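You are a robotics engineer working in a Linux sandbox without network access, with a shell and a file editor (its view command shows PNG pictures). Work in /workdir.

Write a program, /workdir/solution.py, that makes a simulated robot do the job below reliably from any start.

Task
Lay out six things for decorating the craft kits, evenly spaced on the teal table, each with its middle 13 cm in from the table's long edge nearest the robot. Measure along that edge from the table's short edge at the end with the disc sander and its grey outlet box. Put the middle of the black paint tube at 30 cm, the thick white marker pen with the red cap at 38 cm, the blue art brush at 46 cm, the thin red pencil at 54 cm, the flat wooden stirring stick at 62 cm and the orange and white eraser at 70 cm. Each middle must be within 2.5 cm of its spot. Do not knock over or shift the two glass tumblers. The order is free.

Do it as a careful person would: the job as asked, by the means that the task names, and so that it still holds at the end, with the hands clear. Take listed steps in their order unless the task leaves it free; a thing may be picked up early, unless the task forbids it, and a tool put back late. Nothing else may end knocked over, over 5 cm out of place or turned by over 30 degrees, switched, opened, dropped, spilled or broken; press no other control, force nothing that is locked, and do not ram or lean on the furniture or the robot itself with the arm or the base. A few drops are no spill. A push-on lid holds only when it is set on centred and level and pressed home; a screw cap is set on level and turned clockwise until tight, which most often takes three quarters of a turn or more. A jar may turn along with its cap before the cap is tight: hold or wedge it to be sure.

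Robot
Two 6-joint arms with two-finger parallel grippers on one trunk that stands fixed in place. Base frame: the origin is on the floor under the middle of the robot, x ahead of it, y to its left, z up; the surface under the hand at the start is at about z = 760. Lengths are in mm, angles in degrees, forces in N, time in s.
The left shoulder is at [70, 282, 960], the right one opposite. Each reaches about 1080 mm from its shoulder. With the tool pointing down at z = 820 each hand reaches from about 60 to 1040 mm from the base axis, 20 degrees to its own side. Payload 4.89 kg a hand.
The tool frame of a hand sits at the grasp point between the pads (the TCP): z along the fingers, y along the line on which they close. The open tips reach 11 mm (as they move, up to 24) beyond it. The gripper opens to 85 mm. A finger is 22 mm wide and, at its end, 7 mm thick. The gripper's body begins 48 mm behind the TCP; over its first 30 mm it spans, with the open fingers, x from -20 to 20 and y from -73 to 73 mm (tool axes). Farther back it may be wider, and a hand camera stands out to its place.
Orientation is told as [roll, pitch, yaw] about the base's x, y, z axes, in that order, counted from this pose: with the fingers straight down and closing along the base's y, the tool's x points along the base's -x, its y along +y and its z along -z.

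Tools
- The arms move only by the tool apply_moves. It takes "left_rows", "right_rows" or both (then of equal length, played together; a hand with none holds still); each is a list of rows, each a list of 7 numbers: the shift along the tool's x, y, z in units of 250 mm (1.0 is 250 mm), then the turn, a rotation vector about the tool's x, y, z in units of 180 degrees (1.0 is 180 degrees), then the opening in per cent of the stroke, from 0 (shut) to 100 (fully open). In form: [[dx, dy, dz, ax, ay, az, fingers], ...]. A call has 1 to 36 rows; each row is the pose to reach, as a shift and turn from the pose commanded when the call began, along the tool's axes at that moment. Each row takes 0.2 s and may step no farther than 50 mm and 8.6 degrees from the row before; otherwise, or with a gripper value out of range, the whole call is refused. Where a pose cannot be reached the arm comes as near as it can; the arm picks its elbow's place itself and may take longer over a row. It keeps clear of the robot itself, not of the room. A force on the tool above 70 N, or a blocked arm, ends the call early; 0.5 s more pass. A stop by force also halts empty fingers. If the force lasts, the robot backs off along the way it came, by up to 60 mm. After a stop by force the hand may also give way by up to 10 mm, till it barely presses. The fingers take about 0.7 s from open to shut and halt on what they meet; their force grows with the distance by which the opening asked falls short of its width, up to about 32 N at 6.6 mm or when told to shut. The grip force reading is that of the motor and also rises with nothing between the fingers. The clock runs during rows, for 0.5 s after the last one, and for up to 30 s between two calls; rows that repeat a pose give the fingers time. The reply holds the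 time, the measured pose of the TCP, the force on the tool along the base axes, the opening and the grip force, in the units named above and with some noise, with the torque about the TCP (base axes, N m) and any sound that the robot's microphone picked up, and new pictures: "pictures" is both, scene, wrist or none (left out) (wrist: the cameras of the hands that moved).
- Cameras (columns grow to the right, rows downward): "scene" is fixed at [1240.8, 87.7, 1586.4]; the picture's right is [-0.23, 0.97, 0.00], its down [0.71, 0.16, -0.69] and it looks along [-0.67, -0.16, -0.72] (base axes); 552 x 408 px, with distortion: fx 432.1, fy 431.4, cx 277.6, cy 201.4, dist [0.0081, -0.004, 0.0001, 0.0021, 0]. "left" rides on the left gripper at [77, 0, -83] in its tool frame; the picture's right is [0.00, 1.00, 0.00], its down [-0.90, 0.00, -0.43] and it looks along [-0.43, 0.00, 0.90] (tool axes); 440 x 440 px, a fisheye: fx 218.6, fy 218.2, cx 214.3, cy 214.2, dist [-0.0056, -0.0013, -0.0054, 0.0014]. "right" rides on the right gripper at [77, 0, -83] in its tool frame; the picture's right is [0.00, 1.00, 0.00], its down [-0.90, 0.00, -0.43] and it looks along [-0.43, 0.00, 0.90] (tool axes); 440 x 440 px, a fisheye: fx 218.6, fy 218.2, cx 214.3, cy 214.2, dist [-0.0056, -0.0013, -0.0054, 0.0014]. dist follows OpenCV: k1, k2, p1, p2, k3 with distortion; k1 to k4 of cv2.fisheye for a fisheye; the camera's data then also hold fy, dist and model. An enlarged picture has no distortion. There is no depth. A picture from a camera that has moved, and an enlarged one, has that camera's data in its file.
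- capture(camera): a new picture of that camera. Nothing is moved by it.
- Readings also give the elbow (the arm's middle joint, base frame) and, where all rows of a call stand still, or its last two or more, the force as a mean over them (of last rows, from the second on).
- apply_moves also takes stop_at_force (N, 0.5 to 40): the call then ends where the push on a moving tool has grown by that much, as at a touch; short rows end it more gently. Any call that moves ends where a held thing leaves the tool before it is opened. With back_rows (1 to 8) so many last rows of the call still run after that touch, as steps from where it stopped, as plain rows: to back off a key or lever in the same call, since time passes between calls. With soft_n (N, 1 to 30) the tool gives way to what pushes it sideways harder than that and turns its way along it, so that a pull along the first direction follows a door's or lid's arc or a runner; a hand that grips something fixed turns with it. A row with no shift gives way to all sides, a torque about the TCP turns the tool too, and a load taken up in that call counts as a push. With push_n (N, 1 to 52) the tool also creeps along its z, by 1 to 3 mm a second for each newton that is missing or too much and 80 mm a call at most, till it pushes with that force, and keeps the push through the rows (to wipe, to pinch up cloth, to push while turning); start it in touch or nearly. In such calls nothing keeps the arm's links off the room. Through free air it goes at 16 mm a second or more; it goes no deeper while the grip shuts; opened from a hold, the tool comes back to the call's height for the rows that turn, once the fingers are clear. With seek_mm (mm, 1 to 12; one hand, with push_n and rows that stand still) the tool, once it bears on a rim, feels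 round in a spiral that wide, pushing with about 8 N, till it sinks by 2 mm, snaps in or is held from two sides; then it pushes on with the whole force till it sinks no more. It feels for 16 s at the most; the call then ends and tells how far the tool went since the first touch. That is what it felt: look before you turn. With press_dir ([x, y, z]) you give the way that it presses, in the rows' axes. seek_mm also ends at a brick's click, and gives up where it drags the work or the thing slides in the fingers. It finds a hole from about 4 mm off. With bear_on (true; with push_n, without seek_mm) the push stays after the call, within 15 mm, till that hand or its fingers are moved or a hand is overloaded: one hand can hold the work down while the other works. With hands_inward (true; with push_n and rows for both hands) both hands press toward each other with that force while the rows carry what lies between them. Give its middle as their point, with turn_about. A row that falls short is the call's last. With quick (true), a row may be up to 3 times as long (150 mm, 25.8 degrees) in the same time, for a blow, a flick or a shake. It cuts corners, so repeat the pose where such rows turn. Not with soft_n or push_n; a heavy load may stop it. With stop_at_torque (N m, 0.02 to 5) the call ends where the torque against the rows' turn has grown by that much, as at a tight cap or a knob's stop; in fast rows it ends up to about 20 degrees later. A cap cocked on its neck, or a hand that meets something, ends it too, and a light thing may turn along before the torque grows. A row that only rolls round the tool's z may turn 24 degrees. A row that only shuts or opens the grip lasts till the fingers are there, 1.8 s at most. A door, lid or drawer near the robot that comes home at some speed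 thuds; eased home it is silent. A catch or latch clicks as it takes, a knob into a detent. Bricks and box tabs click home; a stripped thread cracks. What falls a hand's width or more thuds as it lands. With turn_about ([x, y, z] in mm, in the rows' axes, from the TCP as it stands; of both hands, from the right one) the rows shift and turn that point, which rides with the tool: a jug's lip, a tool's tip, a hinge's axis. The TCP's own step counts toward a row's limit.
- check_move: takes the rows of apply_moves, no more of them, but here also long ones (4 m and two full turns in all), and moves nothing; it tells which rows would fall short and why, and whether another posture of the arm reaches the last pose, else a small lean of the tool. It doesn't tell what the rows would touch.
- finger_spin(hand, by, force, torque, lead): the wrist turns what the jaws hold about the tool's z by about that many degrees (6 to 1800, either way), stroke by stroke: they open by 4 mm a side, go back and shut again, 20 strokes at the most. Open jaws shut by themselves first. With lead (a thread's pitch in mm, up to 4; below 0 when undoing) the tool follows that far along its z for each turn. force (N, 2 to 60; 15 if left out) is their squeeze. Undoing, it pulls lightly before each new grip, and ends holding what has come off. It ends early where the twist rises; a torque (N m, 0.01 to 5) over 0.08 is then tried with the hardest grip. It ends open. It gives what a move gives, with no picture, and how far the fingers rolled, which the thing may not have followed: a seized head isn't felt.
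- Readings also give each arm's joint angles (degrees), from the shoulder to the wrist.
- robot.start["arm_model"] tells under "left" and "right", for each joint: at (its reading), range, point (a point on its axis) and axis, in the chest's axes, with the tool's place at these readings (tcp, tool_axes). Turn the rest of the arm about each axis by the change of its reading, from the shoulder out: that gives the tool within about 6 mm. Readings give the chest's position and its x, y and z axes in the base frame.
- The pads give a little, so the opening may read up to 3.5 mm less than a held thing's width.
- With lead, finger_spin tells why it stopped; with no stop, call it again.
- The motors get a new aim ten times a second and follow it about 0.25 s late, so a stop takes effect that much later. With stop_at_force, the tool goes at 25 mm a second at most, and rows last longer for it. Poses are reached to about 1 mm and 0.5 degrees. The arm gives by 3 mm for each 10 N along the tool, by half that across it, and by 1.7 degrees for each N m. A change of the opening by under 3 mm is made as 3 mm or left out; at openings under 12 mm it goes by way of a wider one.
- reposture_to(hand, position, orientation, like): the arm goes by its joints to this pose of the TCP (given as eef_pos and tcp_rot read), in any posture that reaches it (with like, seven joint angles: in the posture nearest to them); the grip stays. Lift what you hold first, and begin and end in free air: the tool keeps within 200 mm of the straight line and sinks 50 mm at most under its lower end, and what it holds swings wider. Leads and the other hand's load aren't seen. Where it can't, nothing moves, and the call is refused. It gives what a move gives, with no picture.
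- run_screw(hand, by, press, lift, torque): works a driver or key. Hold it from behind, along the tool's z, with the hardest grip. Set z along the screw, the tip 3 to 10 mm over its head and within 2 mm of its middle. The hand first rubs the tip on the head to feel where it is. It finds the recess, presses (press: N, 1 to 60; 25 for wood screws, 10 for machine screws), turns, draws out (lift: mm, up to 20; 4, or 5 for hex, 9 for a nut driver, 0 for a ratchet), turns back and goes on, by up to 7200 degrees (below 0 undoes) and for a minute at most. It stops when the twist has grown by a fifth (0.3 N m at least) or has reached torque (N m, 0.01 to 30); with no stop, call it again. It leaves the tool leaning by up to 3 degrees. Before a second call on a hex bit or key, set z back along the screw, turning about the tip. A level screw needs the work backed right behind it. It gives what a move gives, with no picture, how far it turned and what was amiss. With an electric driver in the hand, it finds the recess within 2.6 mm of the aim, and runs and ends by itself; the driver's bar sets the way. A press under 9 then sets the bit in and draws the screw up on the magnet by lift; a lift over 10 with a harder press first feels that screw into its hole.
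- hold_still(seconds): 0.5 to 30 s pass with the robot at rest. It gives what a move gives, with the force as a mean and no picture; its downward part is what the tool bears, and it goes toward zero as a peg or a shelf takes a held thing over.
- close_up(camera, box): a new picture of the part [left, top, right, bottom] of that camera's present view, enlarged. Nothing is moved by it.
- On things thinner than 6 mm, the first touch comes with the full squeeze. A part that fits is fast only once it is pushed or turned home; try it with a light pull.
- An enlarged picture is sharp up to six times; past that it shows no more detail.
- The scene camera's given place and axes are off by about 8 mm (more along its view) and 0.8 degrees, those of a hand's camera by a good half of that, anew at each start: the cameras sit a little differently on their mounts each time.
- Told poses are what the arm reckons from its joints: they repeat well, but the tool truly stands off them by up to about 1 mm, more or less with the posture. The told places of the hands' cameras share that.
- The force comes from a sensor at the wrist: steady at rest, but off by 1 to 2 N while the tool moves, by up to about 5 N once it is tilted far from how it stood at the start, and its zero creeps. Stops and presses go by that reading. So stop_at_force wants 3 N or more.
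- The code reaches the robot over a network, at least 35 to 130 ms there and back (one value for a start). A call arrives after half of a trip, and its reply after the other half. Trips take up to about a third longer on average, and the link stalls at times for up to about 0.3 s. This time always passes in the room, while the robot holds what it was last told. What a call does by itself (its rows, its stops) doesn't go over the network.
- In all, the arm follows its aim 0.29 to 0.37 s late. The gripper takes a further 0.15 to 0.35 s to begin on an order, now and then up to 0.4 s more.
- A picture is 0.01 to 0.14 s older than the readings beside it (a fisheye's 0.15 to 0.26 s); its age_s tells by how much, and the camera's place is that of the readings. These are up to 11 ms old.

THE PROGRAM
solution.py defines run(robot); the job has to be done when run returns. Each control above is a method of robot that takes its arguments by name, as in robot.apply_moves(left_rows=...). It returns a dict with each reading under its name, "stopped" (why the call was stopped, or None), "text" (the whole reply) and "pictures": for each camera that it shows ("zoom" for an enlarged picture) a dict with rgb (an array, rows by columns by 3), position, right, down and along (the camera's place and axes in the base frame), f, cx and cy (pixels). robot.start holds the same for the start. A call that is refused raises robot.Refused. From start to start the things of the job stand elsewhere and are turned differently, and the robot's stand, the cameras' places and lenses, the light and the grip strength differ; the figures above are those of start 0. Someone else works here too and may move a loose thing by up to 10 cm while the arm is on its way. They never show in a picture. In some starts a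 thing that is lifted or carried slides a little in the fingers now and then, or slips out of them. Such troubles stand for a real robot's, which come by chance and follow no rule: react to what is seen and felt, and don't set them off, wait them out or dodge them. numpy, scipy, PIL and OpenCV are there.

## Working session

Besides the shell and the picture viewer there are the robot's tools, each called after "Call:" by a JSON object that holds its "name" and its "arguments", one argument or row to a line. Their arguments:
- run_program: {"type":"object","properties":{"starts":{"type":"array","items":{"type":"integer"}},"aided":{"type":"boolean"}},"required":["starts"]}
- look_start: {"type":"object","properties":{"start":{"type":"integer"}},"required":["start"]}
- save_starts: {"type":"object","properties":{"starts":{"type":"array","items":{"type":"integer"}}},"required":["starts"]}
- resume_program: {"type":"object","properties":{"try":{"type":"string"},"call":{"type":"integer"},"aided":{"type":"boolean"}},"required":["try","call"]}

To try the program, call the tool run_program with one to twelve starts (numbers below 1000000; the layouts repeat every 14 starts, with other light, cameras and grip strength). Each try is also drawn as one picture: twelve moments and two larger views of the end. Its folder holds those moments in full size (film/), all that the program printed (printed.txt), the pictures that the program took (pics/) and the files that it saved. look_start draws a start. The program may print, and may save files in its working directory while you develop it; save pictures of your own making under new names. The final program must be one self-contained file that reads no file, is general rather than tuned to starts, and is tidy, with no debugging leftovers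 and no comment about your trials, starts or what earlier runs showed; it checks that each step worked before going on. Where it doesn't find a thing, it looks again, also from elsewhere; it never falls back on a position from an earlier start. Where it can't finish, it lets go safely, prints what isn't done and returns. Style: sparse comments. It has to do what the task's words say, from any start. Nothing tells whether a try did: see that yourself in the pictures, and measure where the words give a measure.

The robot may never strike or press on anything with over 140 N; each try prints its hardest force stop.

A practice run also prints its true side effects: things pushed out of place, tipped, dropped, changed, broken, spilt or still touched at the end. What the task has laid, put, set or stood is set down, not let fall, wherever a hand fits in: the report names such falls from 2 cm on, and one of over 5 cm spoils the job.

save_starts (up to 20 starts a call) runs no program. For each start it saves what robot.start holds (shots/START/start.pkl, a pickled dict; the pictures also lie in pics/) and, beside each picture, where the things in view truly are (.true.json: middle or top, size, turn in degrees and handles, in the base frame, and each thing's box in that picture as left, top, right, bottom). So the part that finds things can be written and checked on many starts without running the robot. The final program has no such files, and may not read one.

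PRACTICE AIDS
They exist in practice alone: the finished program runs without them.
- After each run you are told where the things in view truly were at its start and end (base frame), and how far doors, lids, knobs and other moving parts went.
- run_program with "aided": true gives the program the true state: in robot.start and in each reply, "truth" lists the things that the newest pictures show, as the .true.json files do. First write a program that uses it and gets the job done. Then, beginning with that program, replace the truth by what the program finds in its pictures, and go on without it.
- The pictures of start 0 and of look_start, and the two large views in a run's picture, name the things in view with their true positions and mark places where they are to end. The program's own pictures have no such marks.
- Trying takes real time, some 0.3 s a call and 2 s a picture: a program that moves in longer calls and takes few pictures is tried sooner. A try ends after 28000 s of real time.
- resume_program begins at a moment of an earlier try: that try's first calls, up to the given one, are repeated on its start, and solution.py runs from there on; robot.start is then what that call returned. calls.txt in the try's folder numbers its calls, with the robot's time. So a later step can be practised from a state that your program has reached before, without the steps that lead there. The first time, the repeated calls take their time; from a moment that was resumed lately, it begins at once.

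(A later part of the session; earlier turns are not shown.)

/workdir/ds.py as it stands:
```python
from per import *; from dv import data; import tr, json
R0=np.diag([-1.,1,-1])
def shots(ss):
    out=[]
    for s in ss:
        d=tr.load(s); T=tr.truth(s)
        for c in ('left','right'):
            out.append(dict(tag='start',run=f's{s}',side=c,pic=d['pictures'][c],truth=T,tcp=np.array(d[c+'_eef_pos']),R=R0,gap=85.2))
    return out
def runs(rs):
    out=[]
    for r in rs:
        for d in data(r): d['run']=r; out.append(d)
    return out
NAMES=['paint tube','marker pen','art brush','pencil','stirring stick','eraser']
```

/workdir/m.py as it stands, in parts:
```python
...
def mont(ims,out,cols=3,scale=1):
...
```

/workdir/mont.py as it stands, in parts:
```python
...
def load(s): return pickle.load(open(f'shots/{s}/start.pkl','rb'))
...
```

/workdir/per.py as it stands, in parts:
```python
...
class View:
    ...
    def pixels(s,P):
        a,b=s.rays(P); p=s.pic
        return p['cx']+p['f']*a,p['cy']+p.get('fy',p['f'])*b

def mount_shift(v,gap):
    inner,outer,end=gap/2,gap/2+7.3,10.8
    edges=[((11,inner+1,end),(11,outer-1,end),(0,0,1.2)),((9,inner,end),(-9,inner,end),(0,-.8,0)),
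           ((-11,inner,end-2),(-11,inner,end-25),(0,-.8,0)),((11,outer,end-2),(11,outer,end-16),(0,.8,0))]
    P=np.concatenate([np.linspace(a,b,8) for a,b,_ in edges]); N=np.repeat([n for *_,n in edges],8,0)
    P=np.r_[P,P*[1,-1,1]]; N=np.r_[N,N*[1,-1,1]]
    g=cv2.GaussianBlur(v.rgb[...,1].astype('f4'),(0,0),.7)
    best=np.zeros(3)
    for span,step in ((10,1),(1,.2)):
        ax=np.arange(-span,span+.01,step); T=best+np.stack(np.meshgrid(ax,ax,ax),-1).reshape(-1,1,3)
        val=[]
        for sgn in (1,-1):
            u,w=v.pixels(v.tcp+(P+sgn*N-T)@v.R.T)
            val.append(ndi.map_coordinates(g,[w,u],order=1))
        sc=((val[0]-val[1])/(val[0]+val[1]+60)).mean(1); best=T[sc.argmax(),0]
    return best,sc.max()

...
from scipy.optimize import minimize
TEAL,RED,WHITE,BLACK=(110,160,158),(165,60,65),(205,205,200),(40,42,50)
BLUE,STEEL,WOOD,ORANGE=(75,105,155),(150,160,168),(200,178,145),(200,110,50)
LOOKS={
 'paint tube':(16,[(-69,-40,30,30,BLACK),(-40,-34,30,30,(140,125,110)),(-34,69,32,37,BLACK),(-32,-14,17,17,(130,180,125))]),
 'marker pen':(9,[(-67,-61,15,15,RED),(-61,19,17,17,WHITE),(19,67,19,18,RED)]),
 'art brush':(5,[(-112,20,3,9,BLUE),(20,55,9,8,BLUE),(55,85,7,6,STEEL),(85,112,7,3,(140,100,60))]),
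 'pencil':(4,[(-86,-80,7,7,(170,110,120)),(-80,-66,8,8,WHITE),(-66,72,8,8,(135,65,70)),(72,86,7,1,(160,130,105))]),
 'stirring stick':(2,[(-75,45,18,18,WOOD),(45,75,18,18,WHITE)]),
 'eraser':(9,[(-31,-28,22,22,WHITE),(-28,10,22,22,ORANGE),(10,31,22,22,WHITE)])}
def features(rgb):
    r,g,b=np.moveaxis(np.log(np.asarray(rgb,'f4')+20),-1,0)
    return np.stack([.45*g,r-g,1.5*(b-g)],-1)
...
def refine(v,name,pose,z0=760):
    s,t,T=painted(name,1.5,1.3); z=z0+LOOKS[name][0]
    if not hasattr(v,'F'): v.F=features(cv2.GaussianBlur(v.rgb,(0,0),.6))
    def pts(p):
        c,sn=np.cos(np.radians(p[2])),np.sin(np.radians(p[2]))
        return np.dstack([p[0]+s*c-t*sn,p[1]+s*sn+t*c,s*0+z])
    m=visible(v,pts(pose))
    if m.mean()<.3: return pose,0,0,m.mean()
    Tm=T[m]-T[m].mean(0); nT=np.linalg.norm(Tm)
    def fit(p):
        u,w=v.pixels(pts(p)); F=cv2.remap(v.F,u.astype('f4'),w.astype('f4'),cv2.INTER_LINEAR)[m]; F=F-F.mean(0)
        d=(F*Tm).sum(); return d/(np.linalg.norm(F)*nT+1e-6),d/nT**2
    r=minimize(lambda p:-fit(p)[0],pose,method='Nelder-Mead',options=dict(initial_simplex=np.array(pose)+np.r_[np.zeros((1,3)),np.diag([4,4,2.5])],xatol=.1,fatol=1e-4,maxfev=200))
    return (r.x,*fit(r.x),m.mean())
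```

View /workdir/v/a.png

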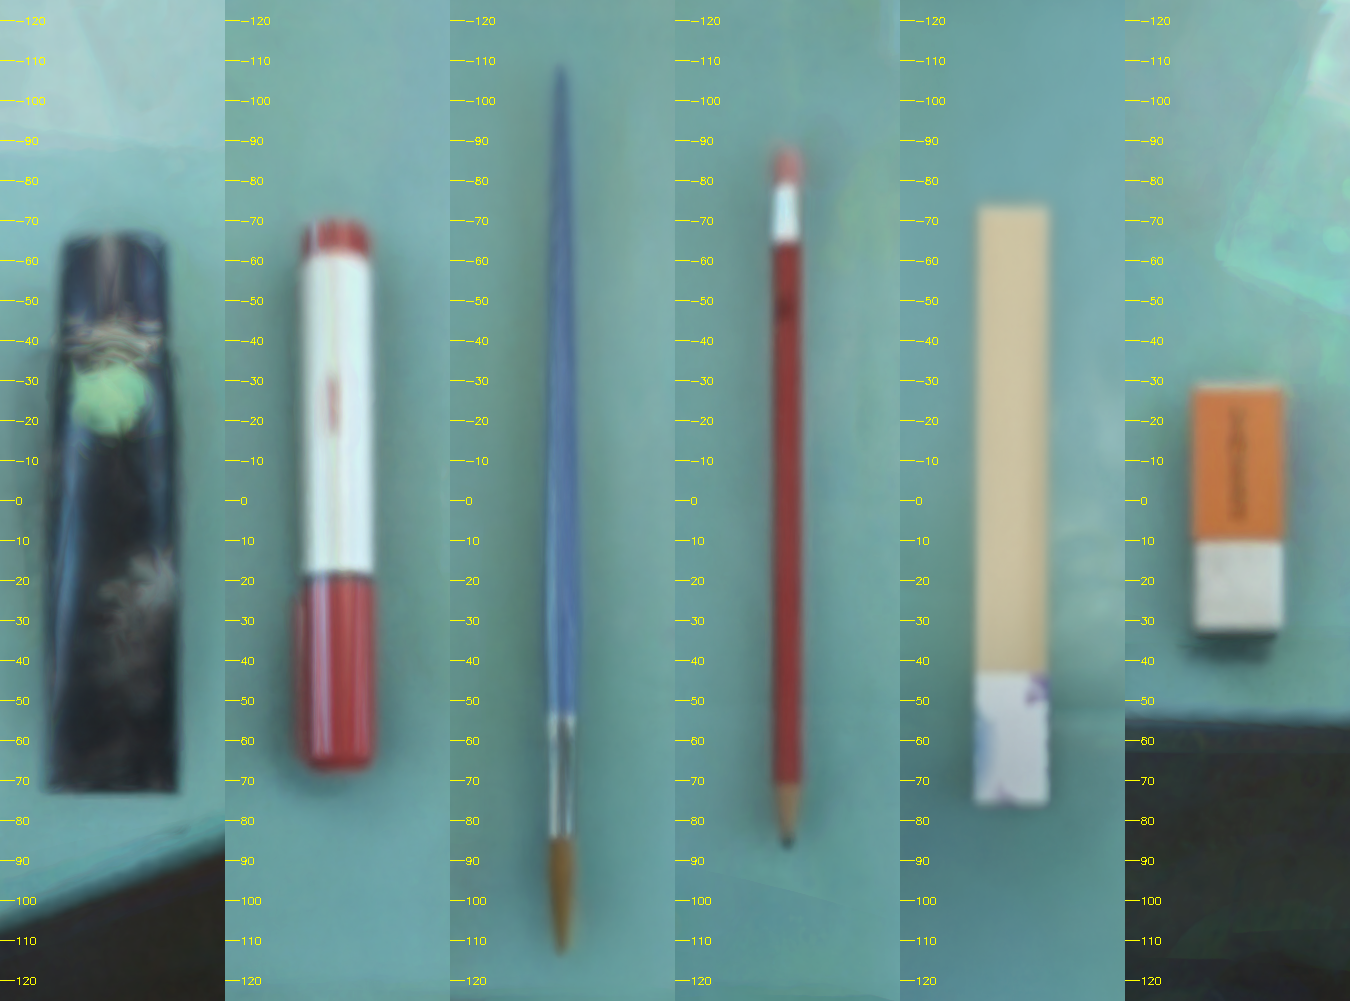

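```bash
cd /workdir; cat > t4.py <<'E'
from ds import *; from m import mont
for n in NAMES:
    A=np.load(f'v/avg_{n}.npy')
    print(n,[np.round(A[500+4*a+4:500+4*b-4,112-int(min(wa,wb)*1.4):113+int(min(wa,wb)*1.4)].mean((0,1))).astype(int).tolist() for a,b,wa,wb,c in LOOKS[n][1]])
ims=[]
for run,side in (('005_start4','left'),('005_start4','right'),('005_start0','left')):
    S=[d for d in runs([run]) if d['side']==side and d['gap']>84]
    v=View(S[0]['pic'],S[0]['tcp'],S[0]['R']); v.rgb=np.percentile([d['pic']['rgb'] for d in S[:6]],75,axis=0).astype('u1')
    t,sc=mount_shift(v,85.2); im=cv2.resize((255*(v.rgb/255.)**.6).astype('u1'),None,fx=5,fy=5,interpolation=cv2.INTER_CUBIC)
    for sg in (1,-1):
      for x in (11,-11):
        for y in (42.6,49.9):
          for z in (10.8,-26.7):
            u,w=v.pixels(v.tcp+(np.array([x,sg*y,z])-t)@v.R.T); cv2.circle(im,(int(u*5+2),int(w*5+2)),3,(255,0,0),-1)
    ims.append(im[1180:1750,350:1850])
mont(ims,'v/a.png',1,.8)
E
python3 t4.py
```

```text
paint tube [[83, 97, 107], [107, 122, 114], [61, 76, 77], [120, 168, 139]]
marker pen [[166, 113, 113], [207, 226, 226], [153, 89, 99]]
art brush [[87, 119, 151], [86, 122, 160], [100, 124, 128], [103, 92, 62]]
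pencil [[162, 128, 127], [184, 208, 210], [124, 65, 64], [113, 106, 89]]
stirring stick [[199, 191, 160], [175, 188, 196]]
eraser [[156, 173, 161], [186, 118, 72], [188, 197, 191]]
```

View /workdir/v/a.png

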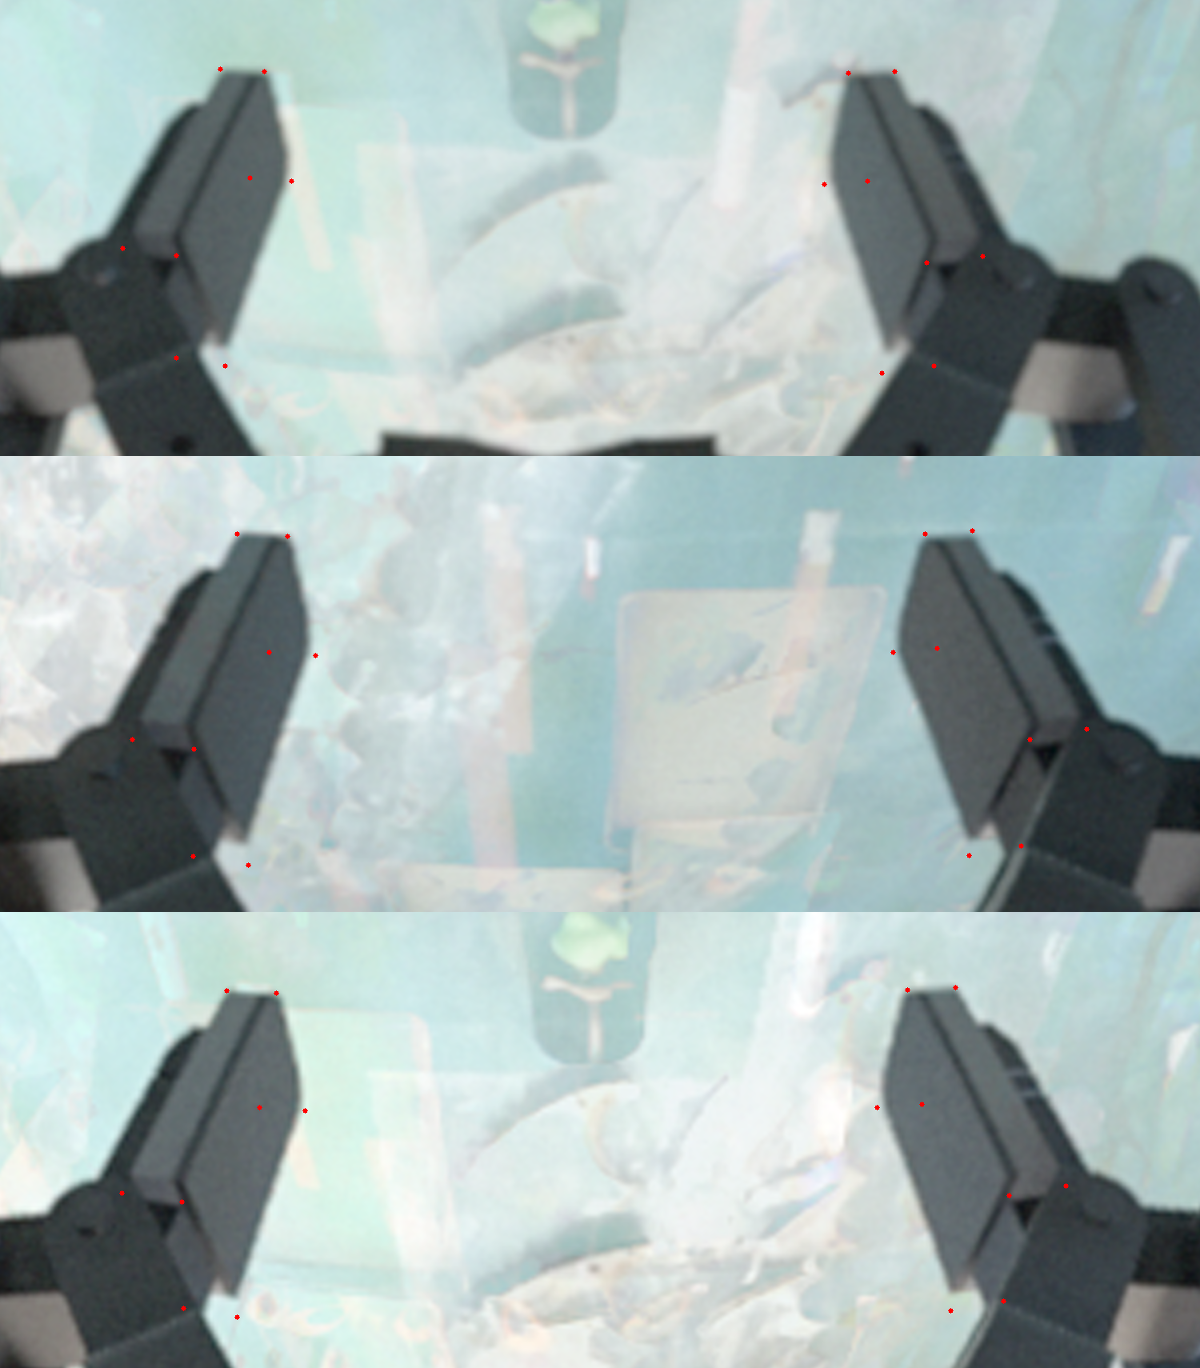

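```bash
cd /workdir; python3 - <<'E'
s=open('per.py').read()
a=s.index('TEAL,RED'); b=s.index('def features')
s=s[:a]+'''TEAL,WHITE=(110,160,158),(195,208,208)
LOOKS={
 'paint tube':(15,[(-70,-40,27,28,(62,72,84)),(-40,70,31,34,(55,66,70)),(-42,-16,20,20,(85,110,98))]),
 'marker pen':(9,[(-68,-60,17,17,(158,95,98)),(-60,20,17.5,17.5,WHITE),(20,68,19,18,(153,80,88))]),
 'art brush':(4,[(-112,0,3.5,8,(82,114,152)),(0,54,8.5,8.5,(82,114,158)),(54,85,7,6,(115,135,140)),(85,113,7,3,(112,95,60))]),
 'pencil':(4,[(-86,-77,7,7,(162,128,127)),(-77,-62,7,7,WHITE),(-62,73,7.5,7.5,(130,72,72)),(73,88,7,1,(125,110,90))]),
 'stirring stick':(2,[(-75,44,18,18,(199,191,160)),(44,76,18,18,(178,190,196))]),
 'eraser':(11,[(-31,-28,22,22,(175,165,140)),(-28,10,22,22,(188,118,70)),(10,31,22,22,(188,197,191))])}
'''+s[b:]
a=s.index('    edges=[('); b=s.index('    P=np.concatenate([np.lin')
s=s[:a]+'''    edges=[((11,inner+1,end),(11,outer-1,end),(0,0,1.2)),((9,inner,end),(-6,inner,end-.5),(0,-.8,0)),
           ((-11,inner,end-5),(-11,inner,end-32),(0,-.8,0)),((11,outer,end-1),(11,outer,end-6),(0,.8,0))]
'''+s[b:]
open('per.py','w').write(s)
E
cat > t5.py <<'E'
from ds import *; from m import mont
import sys
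from scipy.optimize import least_squares
from scipy.spatial.transform import Rotation as Rot
D=runs(sys.argv[1:]); D=[d for d in D if d['gap']>84]; EE={n:[] for n in NAMES}
for run in sys.argv[1:]:
  for side in ('left','right'):
    S=[d for d in D if d['run']==run and d['side']==side]
    v=View(S[0]['pic'],S[0]['tcp'],S[0]['R']); v.rgb=np.percentile([d['pic']['rgb'] for d in S[:4]],75,axis=0).astype('u1')
    t0,sc=mount_shift(v,85.2); obs=[]
    for d in S:
        v=View(d['pic'],d['tcp'],d['R'],t0)
        for n in NAMES:
            t=d['truth'][n]
            if n not in d['seen'] or np.linalg.norm(v.pos[:2]-t['centre'][:2])>(v.pos[2]-760)*1.0: continue
            p,s,amp,vis=refine(v,n,[*t['centre'][:2],t['yaw']])
            if vis>.98 and s>.6:
                z=760+LOOKS[n][0]; a=np.radians(t['yaw']); e=p[:2]-t['centre'][:2]
                EE[n].append([e@[np.cos(a),np.sin(a)],e@[-np.sin(a),np.cos(a)],p[2]-t['yaw'],s,amp])
                if n!='paint tube': obs.append((v,np.r_[p[:2],z]-v.pos,np.r_[t['centre'][:2],z]-[0,n=='marker pen',0]))
    def res(x):
        o=[]
        for v,ray,T in obs:
            r=Rot.from_rotvec(v.R@x[3:],degrees=True).apply(ray); c=v.pos+v.R@x[:3]; o+=list((c+r*(T[2]-c[2])/r[2]-T)[:2])
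        return np.array(o)
    r=least_squares(res,np.zeros(6),loss='soft_l1')
    print(run,side,'finger',t0.round(1),round(sc,2),'extra',r.x.round(2),len(obs),'rms',res(np.zeros(6)).std().round(2),r.fun.std().round(2))
for n,E in EE.items(): print(n,len(E),np.round(np.mean(E,0),2),np.round(np.std(E,0),2),np.round(np.min(E,0)[3:],2))
E
python3 t5.py 005_start0 005_start4 005_start7
```

```text
005_start0 left finger [ 2.2 -2.2  2.8] 0.27 extra [ 0.86  2.26 -2.51  0.27 -0.35  0.16] 27 rms 1.76 1.17
005_start0 right finger [-2.2  0.4  5. ] 0.31 extra [ 0.64 -0.26 -1.27 -0.05 -0.4  -0.  ] 32 rms 1.41 1.06
005_start4 left finger [ 7.4  3.2 -6.2] 0.22 extra [ 0.78 -0.33 -2.65 -0.62 -0.08  0.05] 30 rms 2.04 1.58
005_start4 right finger [ 1.6 -3.   4.8] 0.28 extra [-0.35 -1.77 -1.41 -0.2  -0.03 -0.55] 32 rms 1.22 0.73
005_start7 left finger [-1.   1.6  1.2] 0.27 extra [ 0.37 -0.03 -2.05 -0.25 -0.1  -0.33] 43 rms 1.07 0.78
005_start7 right finger [-0.2 -2.6 -1.2] 0.27 extra [-0.37 -1.1  -0.67 -0.47  0.11  0.25] 26 rms 1.79 1.19
paint tube 27 [-2.27  3.64  1.31  0.71  0.88] [1.53 4.04 2.15 0.05 0.09] [0.61 0.74]
marker pen 36 [ 0.71  3.27 -0.29  0.89  0.91] [1.39 1.71 0.61 0.03 0.11] [0.84 0.73]
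art brush 36 [ 0.4   1.44 -0.65  0.84  0.93] [1.13 1.58 0.85 0.05 0.11] [0.7  0.63]
pencil 32 [ 1.02  0.94 -0.02  0.91  0.9 ] [1.2  1.23 0.47 0.1  0.24] [0.65 0.36]
stirring stick 52 [1.08 0.33 0.1  0.94 0.91] [0.95 0.95 0.21 0.01 0.06] [0.92 0.74]
eraser 34 [ 0.78  0.73 -0.68  0.86  0.9 ] [0.83 3.09 3.4  0.07 0.16] [0.7  0.56]
```

```bash
cd /workdir; mkdir -p src; cat > src/1_head.py <<'E'
"""Lay out six craft things in an evenly spaced row on the teal table.

Lengths are in mm and angles in degrees. A pose on the table is (x, y, yaw) in the base frame.
"""
import itertools
from collections import namedtuple
from functools import cache

import cv2
import numpy as np
from scipy import ndimage, optimize
from scipy.spatial.transform import Rotation

ROW_INSET = 130
GOOD_ENOUGH = 12
NOMINAL_TOP = 760
GLASS_RADIUS, GLASS_HEIGHT = 40, 92

TEAL, WHITE = (110, 160, 158), (195, 208, 208)

# parts: (from, to, width at from, width at to, colour) along the thing; holds: where to grip it.
Kind = namedtuple("Kind", "spot length width height holds parts")
KINDS = {
    "paint tube": Kind(300, 139, 35, 32, (0, -15, 15, -28, 30, -55), (
        (-70, -40, 27, 28, (62, 72, 84)), (-40, 70, 31, 34, (55, 66, 70)),
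        (-42, -16, 20, 20, (85, 110, 98)))),
    "marker pen": Kind(380, 135, 19, 18, (0, -15, 10, -30, 33, -45, 45, -56, 56), (
        (-68, -60, 17, 17, (158, 95, 98)), (-60, 20, 17.5, 17.5, WHITE),
        (20, 68, 19, 18, (153, 80, 88)))),
    "art brush": Kind(460, 225, 9, 9, (10, 25, -10, 42, -28, -45, 66), (
        (-112, 0, 3.5, 8, (82, 114, 152)), (0, 54, 8.5, 8.5, (82, 114, 158)),
        (54, 85, 7, 6, (115, 135, 140)), (85, 113, 7, 3, (112, 95, 60)))),
    "pencil": Kind(540, 172, 8, 8, (0, -15, 15, -30, 30, -45, 45, -60, 60), (
        (-86, -77, 7, 7, (162, 128, 127)), (-77, -62, 7, 7, WHITE),
        (-62, 73, 7.5, 7.5, (130, 72, 72)), (73, 88, 7, 1, (125, 110, 90)))),
    "stirring stick": Kind(620, 150, 18, 2, (0, -15, 15, -30, 30, -45, 45, -60, 60), (
        (-75, 44, 18, 18, (199, 191, 160)), (44, 76, 18, 18, (178, 190, 196)))),
    "eraser": Kind(700, 62, 22, 12, (-3, -12, 10, -20, 20), (
        (-31, -28, 22, 22, (175, 165, 140)), (-28, 10, 22, 22, (188, 118, 70)),
        (10, 31, 22, 22, (188, 197, 191)))),
}


def heading(yaw):
    return np.array([np.cos(np.radians(yaw)), np.sin(np.radians(yaw))])


def lay(pose, along, across):
    """Points given along and across a pose, as (x, y) in the base frame."""
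    c, s = heading(pose[2])
    return np.stack([pose[0] + along * c - across * s, pose[1] + along * s + across * c], -1)


def at_height(xy, z):
    xy = np.asarray(xy, float)
    return np.concatenate([xy, np.full(xy.shape[:-1] + (1,), z)], -1)


def grid(along, across):
    return np.meshgrid(along, across, indexing="ij")


def spine_distance(xy, pose, half):
    """Distance of points from the line that runs `half` each way from a pose."""
    c, s = heading(pose[2])
    dx, dy = xy[..., 0] - pose[0], xy[..., 1] - pose[1]
    return np.hypot(np.maximum(abs(dx * c + dy * s) - half, 0), dy * c - dx * s)


class Table(namedtuple("Table", "corner yaw top")):
    """`inset` counts from the near long edge, `run` from the short edge on the robot's left."""

    def point(self, inset, run):
        return lay((*self.corner, self.yaw), inset, -np.asarray(run))

    def measure(self, xy):
        c, s = heading(self.yaw)
        dx, dy = xy[..., 0] - self.corner[0], xy[..., 1] - self.corner[1]
        return dx * c + dy * s, dx * s - dy * c

    def covers(self, xy, margin=0):
        return np.minimum(*self.measure(xy)) > margin

    def spot(self, name):
        return self.point(ROW_INSET, KINDS[name].spot)


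E
cat > src/2_vision.py <<'E'
# ---------------------------------------------------------------- seeing

# Half of what the gripper hides in its own camera, in focal lengths from the picture's middle.
OPEN_HAND = ((.27, .2), (.31, .1), (.45, .11), (.62, .3), (.85, .31), (1.3, .8), (1.3, 1.3),
             (0, 1.3), (0, .53), (.27, .53))
NARROW_HAND = ((0, .05), (.32, .05), (.45, .26), (1.3, .5), (1.3, 1.3), (0, 1.3))
FOUND = 0.58


def features(rgb):
    """Log brightness and two log colour ratios: light and colour cast only shift them."""
    r, g, b = np.moveaxis(np.log(np.asarray(rgb, "f4") + 20), -1, 0)
    return np.stack([.45 * g, r - g, 1.5 * (b - g)], -1)


class View:
    """A picture from a hand's fisheye camera."""

    def __init__(self, picture, tcp, axes, gap):
        self.picture, self.tcp, self.axes, self.gap = picture, tcp, axes, gap
        self.rgb = picture["rgb"]
        self.eye = np.array(picture["position"], float)
        self.frame = np.array([picture["right"], picture["down"], picture["along"]])
        self.features = features(cv2.GaussianBlur(self.rgb, (0, 0), .6))
        f, middle = picture["f"], np.array([picture["cx"], picture["cy"]])
        rows, cols = np.indices(self.rgb.shape[:2])
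        self.clear = (np.hypot(cols - middle[0], rows - middle[1]) < 1.05 * f).astype("u1")
        self.clear[[0, -1]] = self.clear[:, [0, -1]] = 0
        hand = np.array(OPEN_HAND if gap > 80 else NARROW_HAND)
        for side in (1, -1):
            cv2.fillPoly(self.clear, [(hand * [side * f, f] + middle).astype("i4")], 0)

    def correct(self, shift):
        self.eye = self.picture["position"] + self.axes @ shift

    def pixels(self, points):
        p, q = self.picture, (points - self.eye) @ self.frame.T
        radius = np.maximum(np.hypot(q[..., 0], q[..., 1]), 1e-6)
        angle = np.arctan2(radius, q[..., 2])
        scale = angle * np.polyval([*p["dist"][3::-1], 1], np.minimum(angle, 1.3) ** 2) / radius
        return ((p["cx"] + p["f"] * scale * q[..., 0]).astype("f4"),
                (p["cy"] + p["fy"] * scale * q[..., 1]).astype("f4"))

    def sample(self, xy, z):
        """The features at a 2-D array of points on a level plane, and which of them are in sight."""
        u, v = self.pixels(at_height(xy, z))
        return (cv2.remap(self.features, u, v, cv2.INTER_LINEAR),
                cv2.remap(self.clear, u, v, cv2.INTER_NEAREST) > 0)

    def slant(self, xy, z):
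        return np.linalg.norm(np.asarray(xy)[..., :2] - self.eye[:2], axis=-1) / (self.eye[2] - z)


def cloth_colour(views):
    """The table's features, taken from the most teal half of what the views show."""
    seen = np.concatenate([v.features[::4, ::4][v.clear[::4, ::4] > 0] for v in views])
    seen = seen[seen[:, 0] > np.percentile(seen[:, 0], 25)]
    return np.median(seen[seen[:, 1] < np.median(seen[:, 1])], 0)


def mount_shift(views):
    """How far a camera sits from its told place (tool axes), from the outline of the open pads."""
    view = views[0]
    inner, end = view.gap / 2 + .4, 10.8
    outer = inner + 6.8
    edges = (((11, inner + 1, end), (11, outer - 1, end), (0, 0, 1.2)),
             ((9, inner, end), (-6, inner, end - .5), (0, -.8, 0)),
             ((-11, inner, end - 5), (-11, inner, end - 32), (0, -.8, 0)),
             ((11, outer, end - 1), (11, outer, end - 6), (0, .8, 0)))
    points = np.concatenate([np.linspace(a, b, 8) for a, b, _ in edges])
    normals = np.repeat([n for _, _, n in edges], 8, 0)
    points, normals = (np.r_[a, a * [1, -1, 1]] for a in (points, normals))
    green = np.percentile([v.rgb[..., 1] for v in views], 75, axis=0)
    green = cv2.GaussianBlur(green, (0, 0), .7)
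    origin = view.tcp + view.eye - view.picture["position"]
    best = np.zeros(3)
    for span, step in ((12, 1), (1, .2)):
        steps = np.arange(-span, span + step / 2, step)
        shifts = best + np.stack(np.meshgrid(steps, steps, steps), -1).reshape(-1, 1, 3)
        outside, inside = (
            ndimage.map_coordinates(green, view.pixels(origin + (p - shifts) @ view.axes.T)[::-1], order=1)
            for p in (points + normals, points - normals))
        best = shifts[((outside - inside) / (outside + inside + 60)).mean(1).argmax(), 0]
    return best


def find_table(views, top):
    """The corner where the near long edge meets the left short edge, or None."""
    step = 2
    xs, ys = np.arange(100, 1000, step), np.arange(-500, 1000, step)
    xy = np.dstack(grid(xs, ys))
    rises = np.zeros((2,) + xy.shape[:2])
    for view in views:
        cloth = cloth_colour([view])
        seen, clear = view.sample(xy, top)
        clear = ndimage.binary_erosion(clear & (view.slant(xy, top) < 1.4), iterations=5)
        teal = (np.clip((cloth[1] + .32 - seen[..., 1]) / .2, 0, 1)
                * np.clip((seen[..., 0] - cloth[0] + .5) / .3, 0, 1))
        for axis, sign in ((0, 1), (1, -1)):
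            rise = sign * ndimage.gaussian_filter(teal, 1.2, order=(1 - axis, axis))
            rises[axis] += rise * clear
    lines = []
    for axis, rise in enumerate(rises):
        strong = rise > .04
        points, weights, best = xy[strong], np.minimum(rise[strong], .5), (0, 0, 0)
        if not len(points):
            return None
        for yaw in np.arange(-20, 20, .2) if axis == 0 else [lines[0][1]]:
            offset = points @ heading(yaw + 90 * axis) + 1500
            votes = np.bincount(offset.astype(int), weights, 3000)
            votes = ndimage.gaussian_filter1d(votes, 1.5)
            best = max(best, (votes.max(), yaw, votes.argmax() + .5 - 1500))
        if best[0] < 5:
            return None
        lines.append(best)
    (_, yaw, inward), (_, _, leftward) = lines
    return Table(lay((0, 0, yaw), inward, leftward), yaw, top)


@cache
def template(name, step, blur):
    """A thing painted on bare cloth: the grid along and across it, and its features there."""
    kind, fine = KINDS[name], 4
    halves = [int(np.ceil((size / 2 + 8) / step)) for size in (kind.length, kind.width)]
    along, across = grid(*[(np.arange(fine * (2 * n + 1)) + .5) / fine * step - (n + .5) * step
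                           for n in halves])
    image = np.full(along.shape + (3,), TEAL, "f4")
    for a, b, width_a, width_b, colour in kind.parts:
        width = np.interp(along, (a, b), (width_a, width_b))
        image[(along >= a) & (along < b) & (abs(across) < width / 2)] = colour
    image = cv2.GaussianBlur(image, (0, 0), blur * fine / step)
    image = cv2.resize(image, None, fx=1 / fine, fy=1 / fine, interpolation=cv2.INTER_AREA)
    return (*grid(*[np.arange(-n, n + 1) * step for n in halves]), features(image))


def likeness(product, energy, template_energy):
    """A normalised correlation that also falls off for faint patterns."""
    return product / np.sqrt(template_energy * (energy + .12 * template_energy))


Match = namedtuple("Match", "score pose seen slant")


def refine(view, table, name, pose):
    """Fit a thing's template near a pose; `seen` is the share of it that is in sight."""
    along, across, model = template(name, 1.5, 1.3)
    z = table.top + KINDS[name].height / 2
    xy = lay(pose, along, across)
    used = view.sample(xy, z)[1]
    seen = used.mean()
    if seen < .25:
        return Match(0, pose, seen, view.slant(pose, z))
    used &= table.covers(xy, 5) | (abs(along) < KINDS[name].length / 2 - 8)
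    model = model[used] - model[used].mean(0)

    def misfit(p):
        patch = view.sample(lay(p, along, across), z)[0][used]
        patch = patch - patch.mean(0)
        return -likeness((patch * model).sum(), (patch ** 2).sum(), (model ** 2).sum())

    simplex = np.asarray(pose) + np.r_[np.zeros((1, 3)), np.diag([4, 4, 2.5])]
    fit = optimize.minimize(misfit, pose, method="Nelder-Mead", options={
        "initial_simplex": simplex, "xatol": .1, "fatol": 1e-4, "maxfev": 200})
    return Match(-fit.fun, fit.x, seen, view.slant(fit.x, z))


def search(view, table, names):
    """The best few matches of each thing anywhere in a view."""
    step, turn = 3, 5
    count = int(np.clip(1.25 * (view.eye[2] - table.top), 300, 420) / step)
    steps = np.arange(-count, count + 1) * step
    middle = view.eye[:2] + .5 * (view.tcp - view.eye)[:2]
    xy = lay((*middle, 0), *grid(steps, steps))
    plan, clear = view.sample(xy, table.top + 6)
    plan = (plan - cloth_colour([view])) * (clear & table.covers(xy, 2))[..., None]
    plan = cv2.GaussianBlur(plan.astype("f4"), (0, 0), .5)
    leads = {name: [] for name in names}
    for yaw in range(0, 180, turn):
        spin = cv2.getRotationMatrix2D((count, count), -yaw, 1)
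        turned = cv2.warpAffine(plan, spin, plan.shape[:2])
        power = (turned ** 2).sum(2)
        for name in names:
            model = template(name, step, 2.4)[2]
            model = model - model.mean((0, 1))
            size = model.shape[1::-1]
            energy = (cv2.blur(power, size) - (cv2.blur(turned, size) ** 2).sum(2)) * np.prod(size)
            for flip in (1, -1):
                product = sum(cv2.filter2D(turned[..., c], -1, model[::flip, :, c].copy()) for c in range(3))
                score = likeness(product, np.maximum(energy, 0), (model ** 2).sum())
                i, j = np.unravel_index(score.argmax(), score.shape)
                place = lay((*middle, yaw), steps[i], steps[j])
                leads[name].append((score[i, j], (*place, yaw + 90 - 90 * flip)))
    found = []
    for name in names:
        tried = []
        for score, pose in sorted(leads[name], reverse=True):
            known = any(np.hypot(pose[0] - p[0], pose[1] - p[1]) < 15
                        and heading(pose[2]) @ heading(p[2]) > 0 for p in tried)
            if score > .35 and len(tried) < 3 and not known:
                tried.append(pose)
                found.append((name, refine(view, table, name, pose)))
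    return found


def same_place(name, pose, other, other_pose):
    """Whether two matches explain the same patch of table."""
    def share(a, pose_a, b, pose_b):
        spine = lay(pose_a, np.linspace(-.5, .5, 15) * KINDS[a].length, 0)
        reach = max(KINDS[a].width, KINDS[b].width) / 2 + 1
        return (spine_distance(spine, pose_b, KINDS[b].length / 2) < reach).mean()
    return max(share(name, pose, other, other_pose), share(other, other_pose, name, pose)) > .5


def assign(matches, known):
    """Give each thing its best match, no patch serving twice; `known` poses are already taken."""
    taken, chosen = dict(known), {}
    for name, match in sorted(matches, key=lambda m: -m[1].score + .08 * m[1].slant - .3 * m[1].seen):
        if name in taken or match.score < FOUND or match.seen < .7:
            continue
        if not any(same_place(name, match.pose, *other) for other in taken.items()):
            taken[name] = chosen[name] = match.pose
    return chosen


def find_glasses(views, table):
    """Middles of the dark rings that the tumblers' rims make at their height."""
    step = 2
    xy = table.point(*grid(np.arange(-40, 760, step), np.arange(-40, 1400, step)))
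    z = table.top + GLASS_HEIGHT
    radius = np.hypot(*grid(*[np.arange(-24, 25) * step] * 2))
    ring = np.exp(-((radius - (GLASS_RADIUS - 1.5)) / 1.5) ** 2).astype("f4")
    ring /= ring.sum()
    total, weight = np.zeros((2,) + xy.shape[:2])
    for view in views:
        seen, clear = view.sample(xy, z)
        light = seen[..., 0]
        clear &= (view.slant(xy, z) < 1.5) & (light > cloth_colour([view])[0] - .55)
        line = cv2.morphologyEx(light, cv2.MORPH_BLACKHAT, cv2.getStructuringElement(cv2.MORPH_ELLIPSE, (5, 5)))
        line = cv2.dilate(np.clip(line / .06 - .3, 0, 1), np.ones((2, 2)))
        line -= cv2.blur(line, (11, 11))
        total += cv2.filter2D((line * clear).astype("f4"), -1, ring)
        weight += cv2.filter2D(clear.astype("f4"), -1, ring)
    score = total / (weight + .6)
    glasses = []
    for _ in range(4):
        peak = np.unravel_index(score.argmax(), score.shape)
        glasses.append((xy[peak], score[peak]))
        score[np.linalg.norm(xy - xy[peak], axis=2) < 70] = 0
    return glasses


class Clutter:
    """A rough ceiling over whatever else stands on the table: space is free where cloth shows through it."""

    STEP = 5

    def __init__(self, views, table, things):
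        self.table = table
        xy = table.point(*grid(np.arange(0, 800, self.STEP), np.arange(0, 1400, self.STEP)))
        levels = (8, 25, 45, 65, 85, 105, 130)
        free, blocked = np.zeros((2, len(levels)) + xy.shape[:2], bool)
        for view in views:
            cloth = cloth_colour([view])
            offset = view.features - cloth
            bare = ((offset[..., 1] < .13) & (offset[..., 0] > -.3) & (abs(offset[..., 2]) < .25)).astype("u1")
            bare = cv2.morphologyEx(bare, cv2.MORPH_OPEN, np.ones((5, 5)))
            for name, pose in things.items():
                kind = KINDS[name]
                corners = lay(pose, np.array([-1, 1, 1, -1]) * (kind.length / 2 + 8),
                              np.array([-1, -1, 1, 1]) * (kind.width / 2 + 8))
                box = np.concatenate([at_height(corners, table.top + h) for h in (0, kind.height)])
                cv2.fillConvexPoly(bare, cv2.convexHull(np.column_stack(view.pixels(box)).astype("i4")), 1)
            bare = cv2.morphologyEx(bare, cv2.MORPH_CLOSE, np.ones((11, 11)))
            for k, level in enumerate(levels):
                u, v = view.pixels(at_height(xy, table.top + level))
                clear = cv2.remap(view.clear, u, v, cv2.INTER_NEAREST) > 0
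                through = cv2.remap(bare, u, v, cv2.INTER_NEAREST) > 0
                free[k] |= clear & through
                blocked[k] |= clear & ~through
        solid = np.logical_and.accumulate(blocked & ~free, 0)
        self.height = (solid * np.array(levels)[:, None, None]).max(0)

    def depth(self, points):
        """How far points lie under the ceiling."""
        cells = np.array(self.table.measure(points)) / self.STEP
        ceiling = ndimage.map_coordinates(self.height, cells, order=0)
        return np.where(ceiling > 0, np.maximum(self.table.top + ceiling - points[..., 2], 0), 0)


E
cat src/1_head.py src/2_vision.py > vis.py
cat > t6.py <<'E'
from vis import *; from m import mont; import sys,time
from ds import runs,NAMES
ims=[]
for run in sys.argv[1:]:
    D=runs([run]); S=[d for d in D if d['tag']=='survey']; T=S[-1]['truth']
    V=[View(d['pic'],d['tcp'],d['R'],d['gap']) for d in S]; t0=time.time()
    for side in ('left','right'):
        W=[v for v,d in zip(V,S) if d['side']==side]; sh=mount_shift(W); print(side,sh.round(1))
        for v in W: v.correct(sh)
    tb=find_table(V,760); c=T['craft table']['centre']; print('table err',tb.corner-[c[0]-676,c[1]+1100],tb.yaw,time.time()-t0)
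    M=[m for v in V for m in search(v,tb,NAMES)]; print('t',time.time()-t0)
    P=assign(M,{})
    for n in NAMES:
        tr=np.array(T[n]['centre'][:2]); ok=[(round(float(m.score),2)) for k,m in M if k==n and np.linalg.norm(m.pose[:2]-tr)<15]; bad=sorted([(round(float(m.score),2),round(float(m.seen),1)) for k,m in M if k==n and np.linalg.norm(m.pose[:2]-tr)>=15])[::-1][:4]
        print(n,(P[n]-[*tr,T[n]['yaw']%360]).round(1) if n in P else None,ok,bad)
    G=find_glasses(V,tb); print([(g.round(),round(s,2)) for g,s in G],T['tumbler']['centre'],T['rinsing glass']['centre'])
    C=Clutter(V,tb,P); print('t',time.time()-t0)
    ims.append(cv2.resize((C.height*1.9).astype('u1'),None,fx=2.5,fy=2.5,interpolation=0))
    xy=tb.point(*grid(np.arange(0,800,2),np.arange(0,1400,2))); best=np.full(xy.shape[:2],9.); im=np.zeros(xy.shape[:2]+(3,),'u1')
    for v in V:
        u,w=v.pixels(at_height(xy,760)); s=v.slant(xy,760); ok=(cv2.remap(v.clear,u,w,0)>0)&(s<best); best[ok]=s[ok]; im[ok]=cv2.remap(v.rgb,u,w,1)[ok]
    ims.append(im)
mont(ims,'v/a.png',2)
E
python3 t6.py 005_start0 005_start4 005_start7
```

```text
left [ 2.4 -2.2  2.4]
right [-2.4  0.2  5. ]
table err [-2.58773257 -1.31856402] 0.19999999999992824 0.7288928031921387
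t 48.340073585510254
paint tube [ 0.6 -5.7  2.2] [0.54, 0.74, 0.76, 0.58] [(0.71, 0.5), (0.66, 0.7), (0.62, 0.5), (0.61, 0.7)]
marker pen [-3.9 -2.2 -0.2] [0.76, 0.75, 0.87, 0.89, 0.85, 0.81, 0.81, 0.8] [(0.78, 0.9), (0.78, 0.9), (0.78, 0.6), (0.77, 1.0)]
art brush [-1.8 -0.2 -0.1] [0.65, 0.77, 0.84, 0.85, 0.8] [(0.87, 0.7), (0.71, 0.8), (0.71, 0.7), (0.66, 1.0)]
pencil [-2.   0.2  0.1] [0.93, 0.89, 0.86, 0.86, 0.82, 0.79, 0.61, 0.57] [(0.82, 1.0), (0.82, 1.0), (0.43, 0.6), (0.35, 0.9)]
stirring stick [-1.9 -1.2  0.1] [0.81, 0.86, 0.91, 0.89, 0.81, 0.73, 0.85] [(0.81, 1.0), (0.79, 1.0), (0.79, 1.0), (0.78, 0.9)]
eraser [-2.8  0.2  0.4] [0.83, 0.89, 0.76] [(0.86, 1.0), (0.81, 1.0), (0.81, 1.0), (0.73, 1.0)]
[(array([ 470., -613.]), np.float64(0.36)), (array([768., 332.]), np.float64(0.34)), (array([694., 342.]), np.float64(0.1)), (array([1045.,  161.]), np.float64(0.1))] [470.0, -610.0, 806.0] [771.0, 333.0, 806.0]
t 48.7848174571991
left [ 7.6  3.2 -6.6]
right [ 1.8 -2.8  4.4]
table err [-0.5 -3.5] -7.105427357601002e-14 0.7206740379333496
t 48.81104493141174
paint tube [ 2.3 -4.7  1.7] [0.56, 0.74, 0.76, 0.57] [(0.75, 0.7), (0.69, 0.7), (0.63, 0.8), (0.62, 0.7)]
marker pen [-1.9 -6.9 -0.2] [0.8, 0.78, 0.87, 0.87, 0.85, 0.86, 0.8, 0.77, 0.77] [(0.75, 1.0), (0.75, 1.0), (0.71, 1.0), (0.71, 1.0)]
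art brush [-2.1 -4.4 -0.3] [0.65, 0.77, 0.87, 0.82, 0.8, 0.71] [(0.66, 0.9), (0.63, 1.0), (0.58, 0.8), (0.55, 1.0)]
pencil [-2.4 -3.7 -0.3] [0.6, 0.72, 0.92, 0.85, 0.82, 0.82, 0.78, 0.76, 0.5, 0.47] [(0.88, 1.0), (0.8, 1.0), (0.78, 1.0), (0.55, 1.0)]
stirring stick [ 1.4 -0.9 -0.2] [0.82, 0.86, 0.91, 0.89, 0.89, 0.81] [(0.81, 1.0), (0.78, 1.0), (0.78, 1.0), (0.78, 0.9)]
eraser [-3.1  2.1 -0.3] [0.76, 0.74, 0.75, 0.8, 0.77, 0.76] [(0.78, 1.0), (0.73, 1.0), (0.59, 1.0), (0.59, 1.0)]
[(array([ 493., -554.]), np.float64(0.27)), (array([780., 266.]), np.float64(0.27)), (array([898., 368.]), np.float64(0.12)), (array([ 681., -740.]), np.float64(0.09))] [495.0, -553.0, 806.0] [780.0, 271.0, 806.0]
t 49.24816584587097
left [-0.8  1.6  0.8]
right [-0.  -2.6 -1.6]
table err [ 0.5 -4.5] -7.105427357601002e-14 0.7095911502838135
t 48.15340805053711
paint tube [ 1.  -4.5  2.3] [0.74, 0.76, 0.57] [(0.72, 0.7), (0.66, 0.8), (0.55, 1.0), (0.55, 0.5)]
marker pen [-1.4 -3.2 -0.3] [0.71, 0.71, 0.79, 0.86, 0.85, 0.8, 0.77] [(0.75, 1.0), (0.75, 1.0), (0.75, 1.0), (0.75, 1.0)]
art brush [-0.1 -2.  -0.6] [0.61, 0.72, 0.83, 0.83, 0.48, 0.67, 0.68] [(0.5, 1.0), (0.47, 1.0), (0.47, 1.0), (0.42, 1.0)]
pencil [-0.7 -1.6 -0.4] [0.7, 0.66, 0.92, 0.87, 0.55, 0.55] [(0.89, 1.0), (0.85, 1.0), (0.85, 1.0), (0.68, 0.9)]
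stirring stick [ 0.  -1.9  0.8] [0.82, 0.85, 0.9, 0.88, 0.88, 0.79] [(0.81, 1.0), (0.78, 0.8), (0.77, 1.0), (0.75, 0.8)]
eraser [-1.6  0.1 -0. ] [0.88, 0.92, 0.92, 0.69, 0.69] [(0.88, 1.0), (0.84, 1.0), (0.65, 1.0), (0.61, 1.0)]
[(array([871., 271.]), np.float64(0.35)), (array([ 484., -477.]), np.float64(0.31)), (array([986., -53.]), np.float64(0.11)), (array([ 684., -791.]), np.float64(0.1))] [485.0, -474.0, 806.0] [873.0, 274.0, 806.0]
t 48.59850525856018
```

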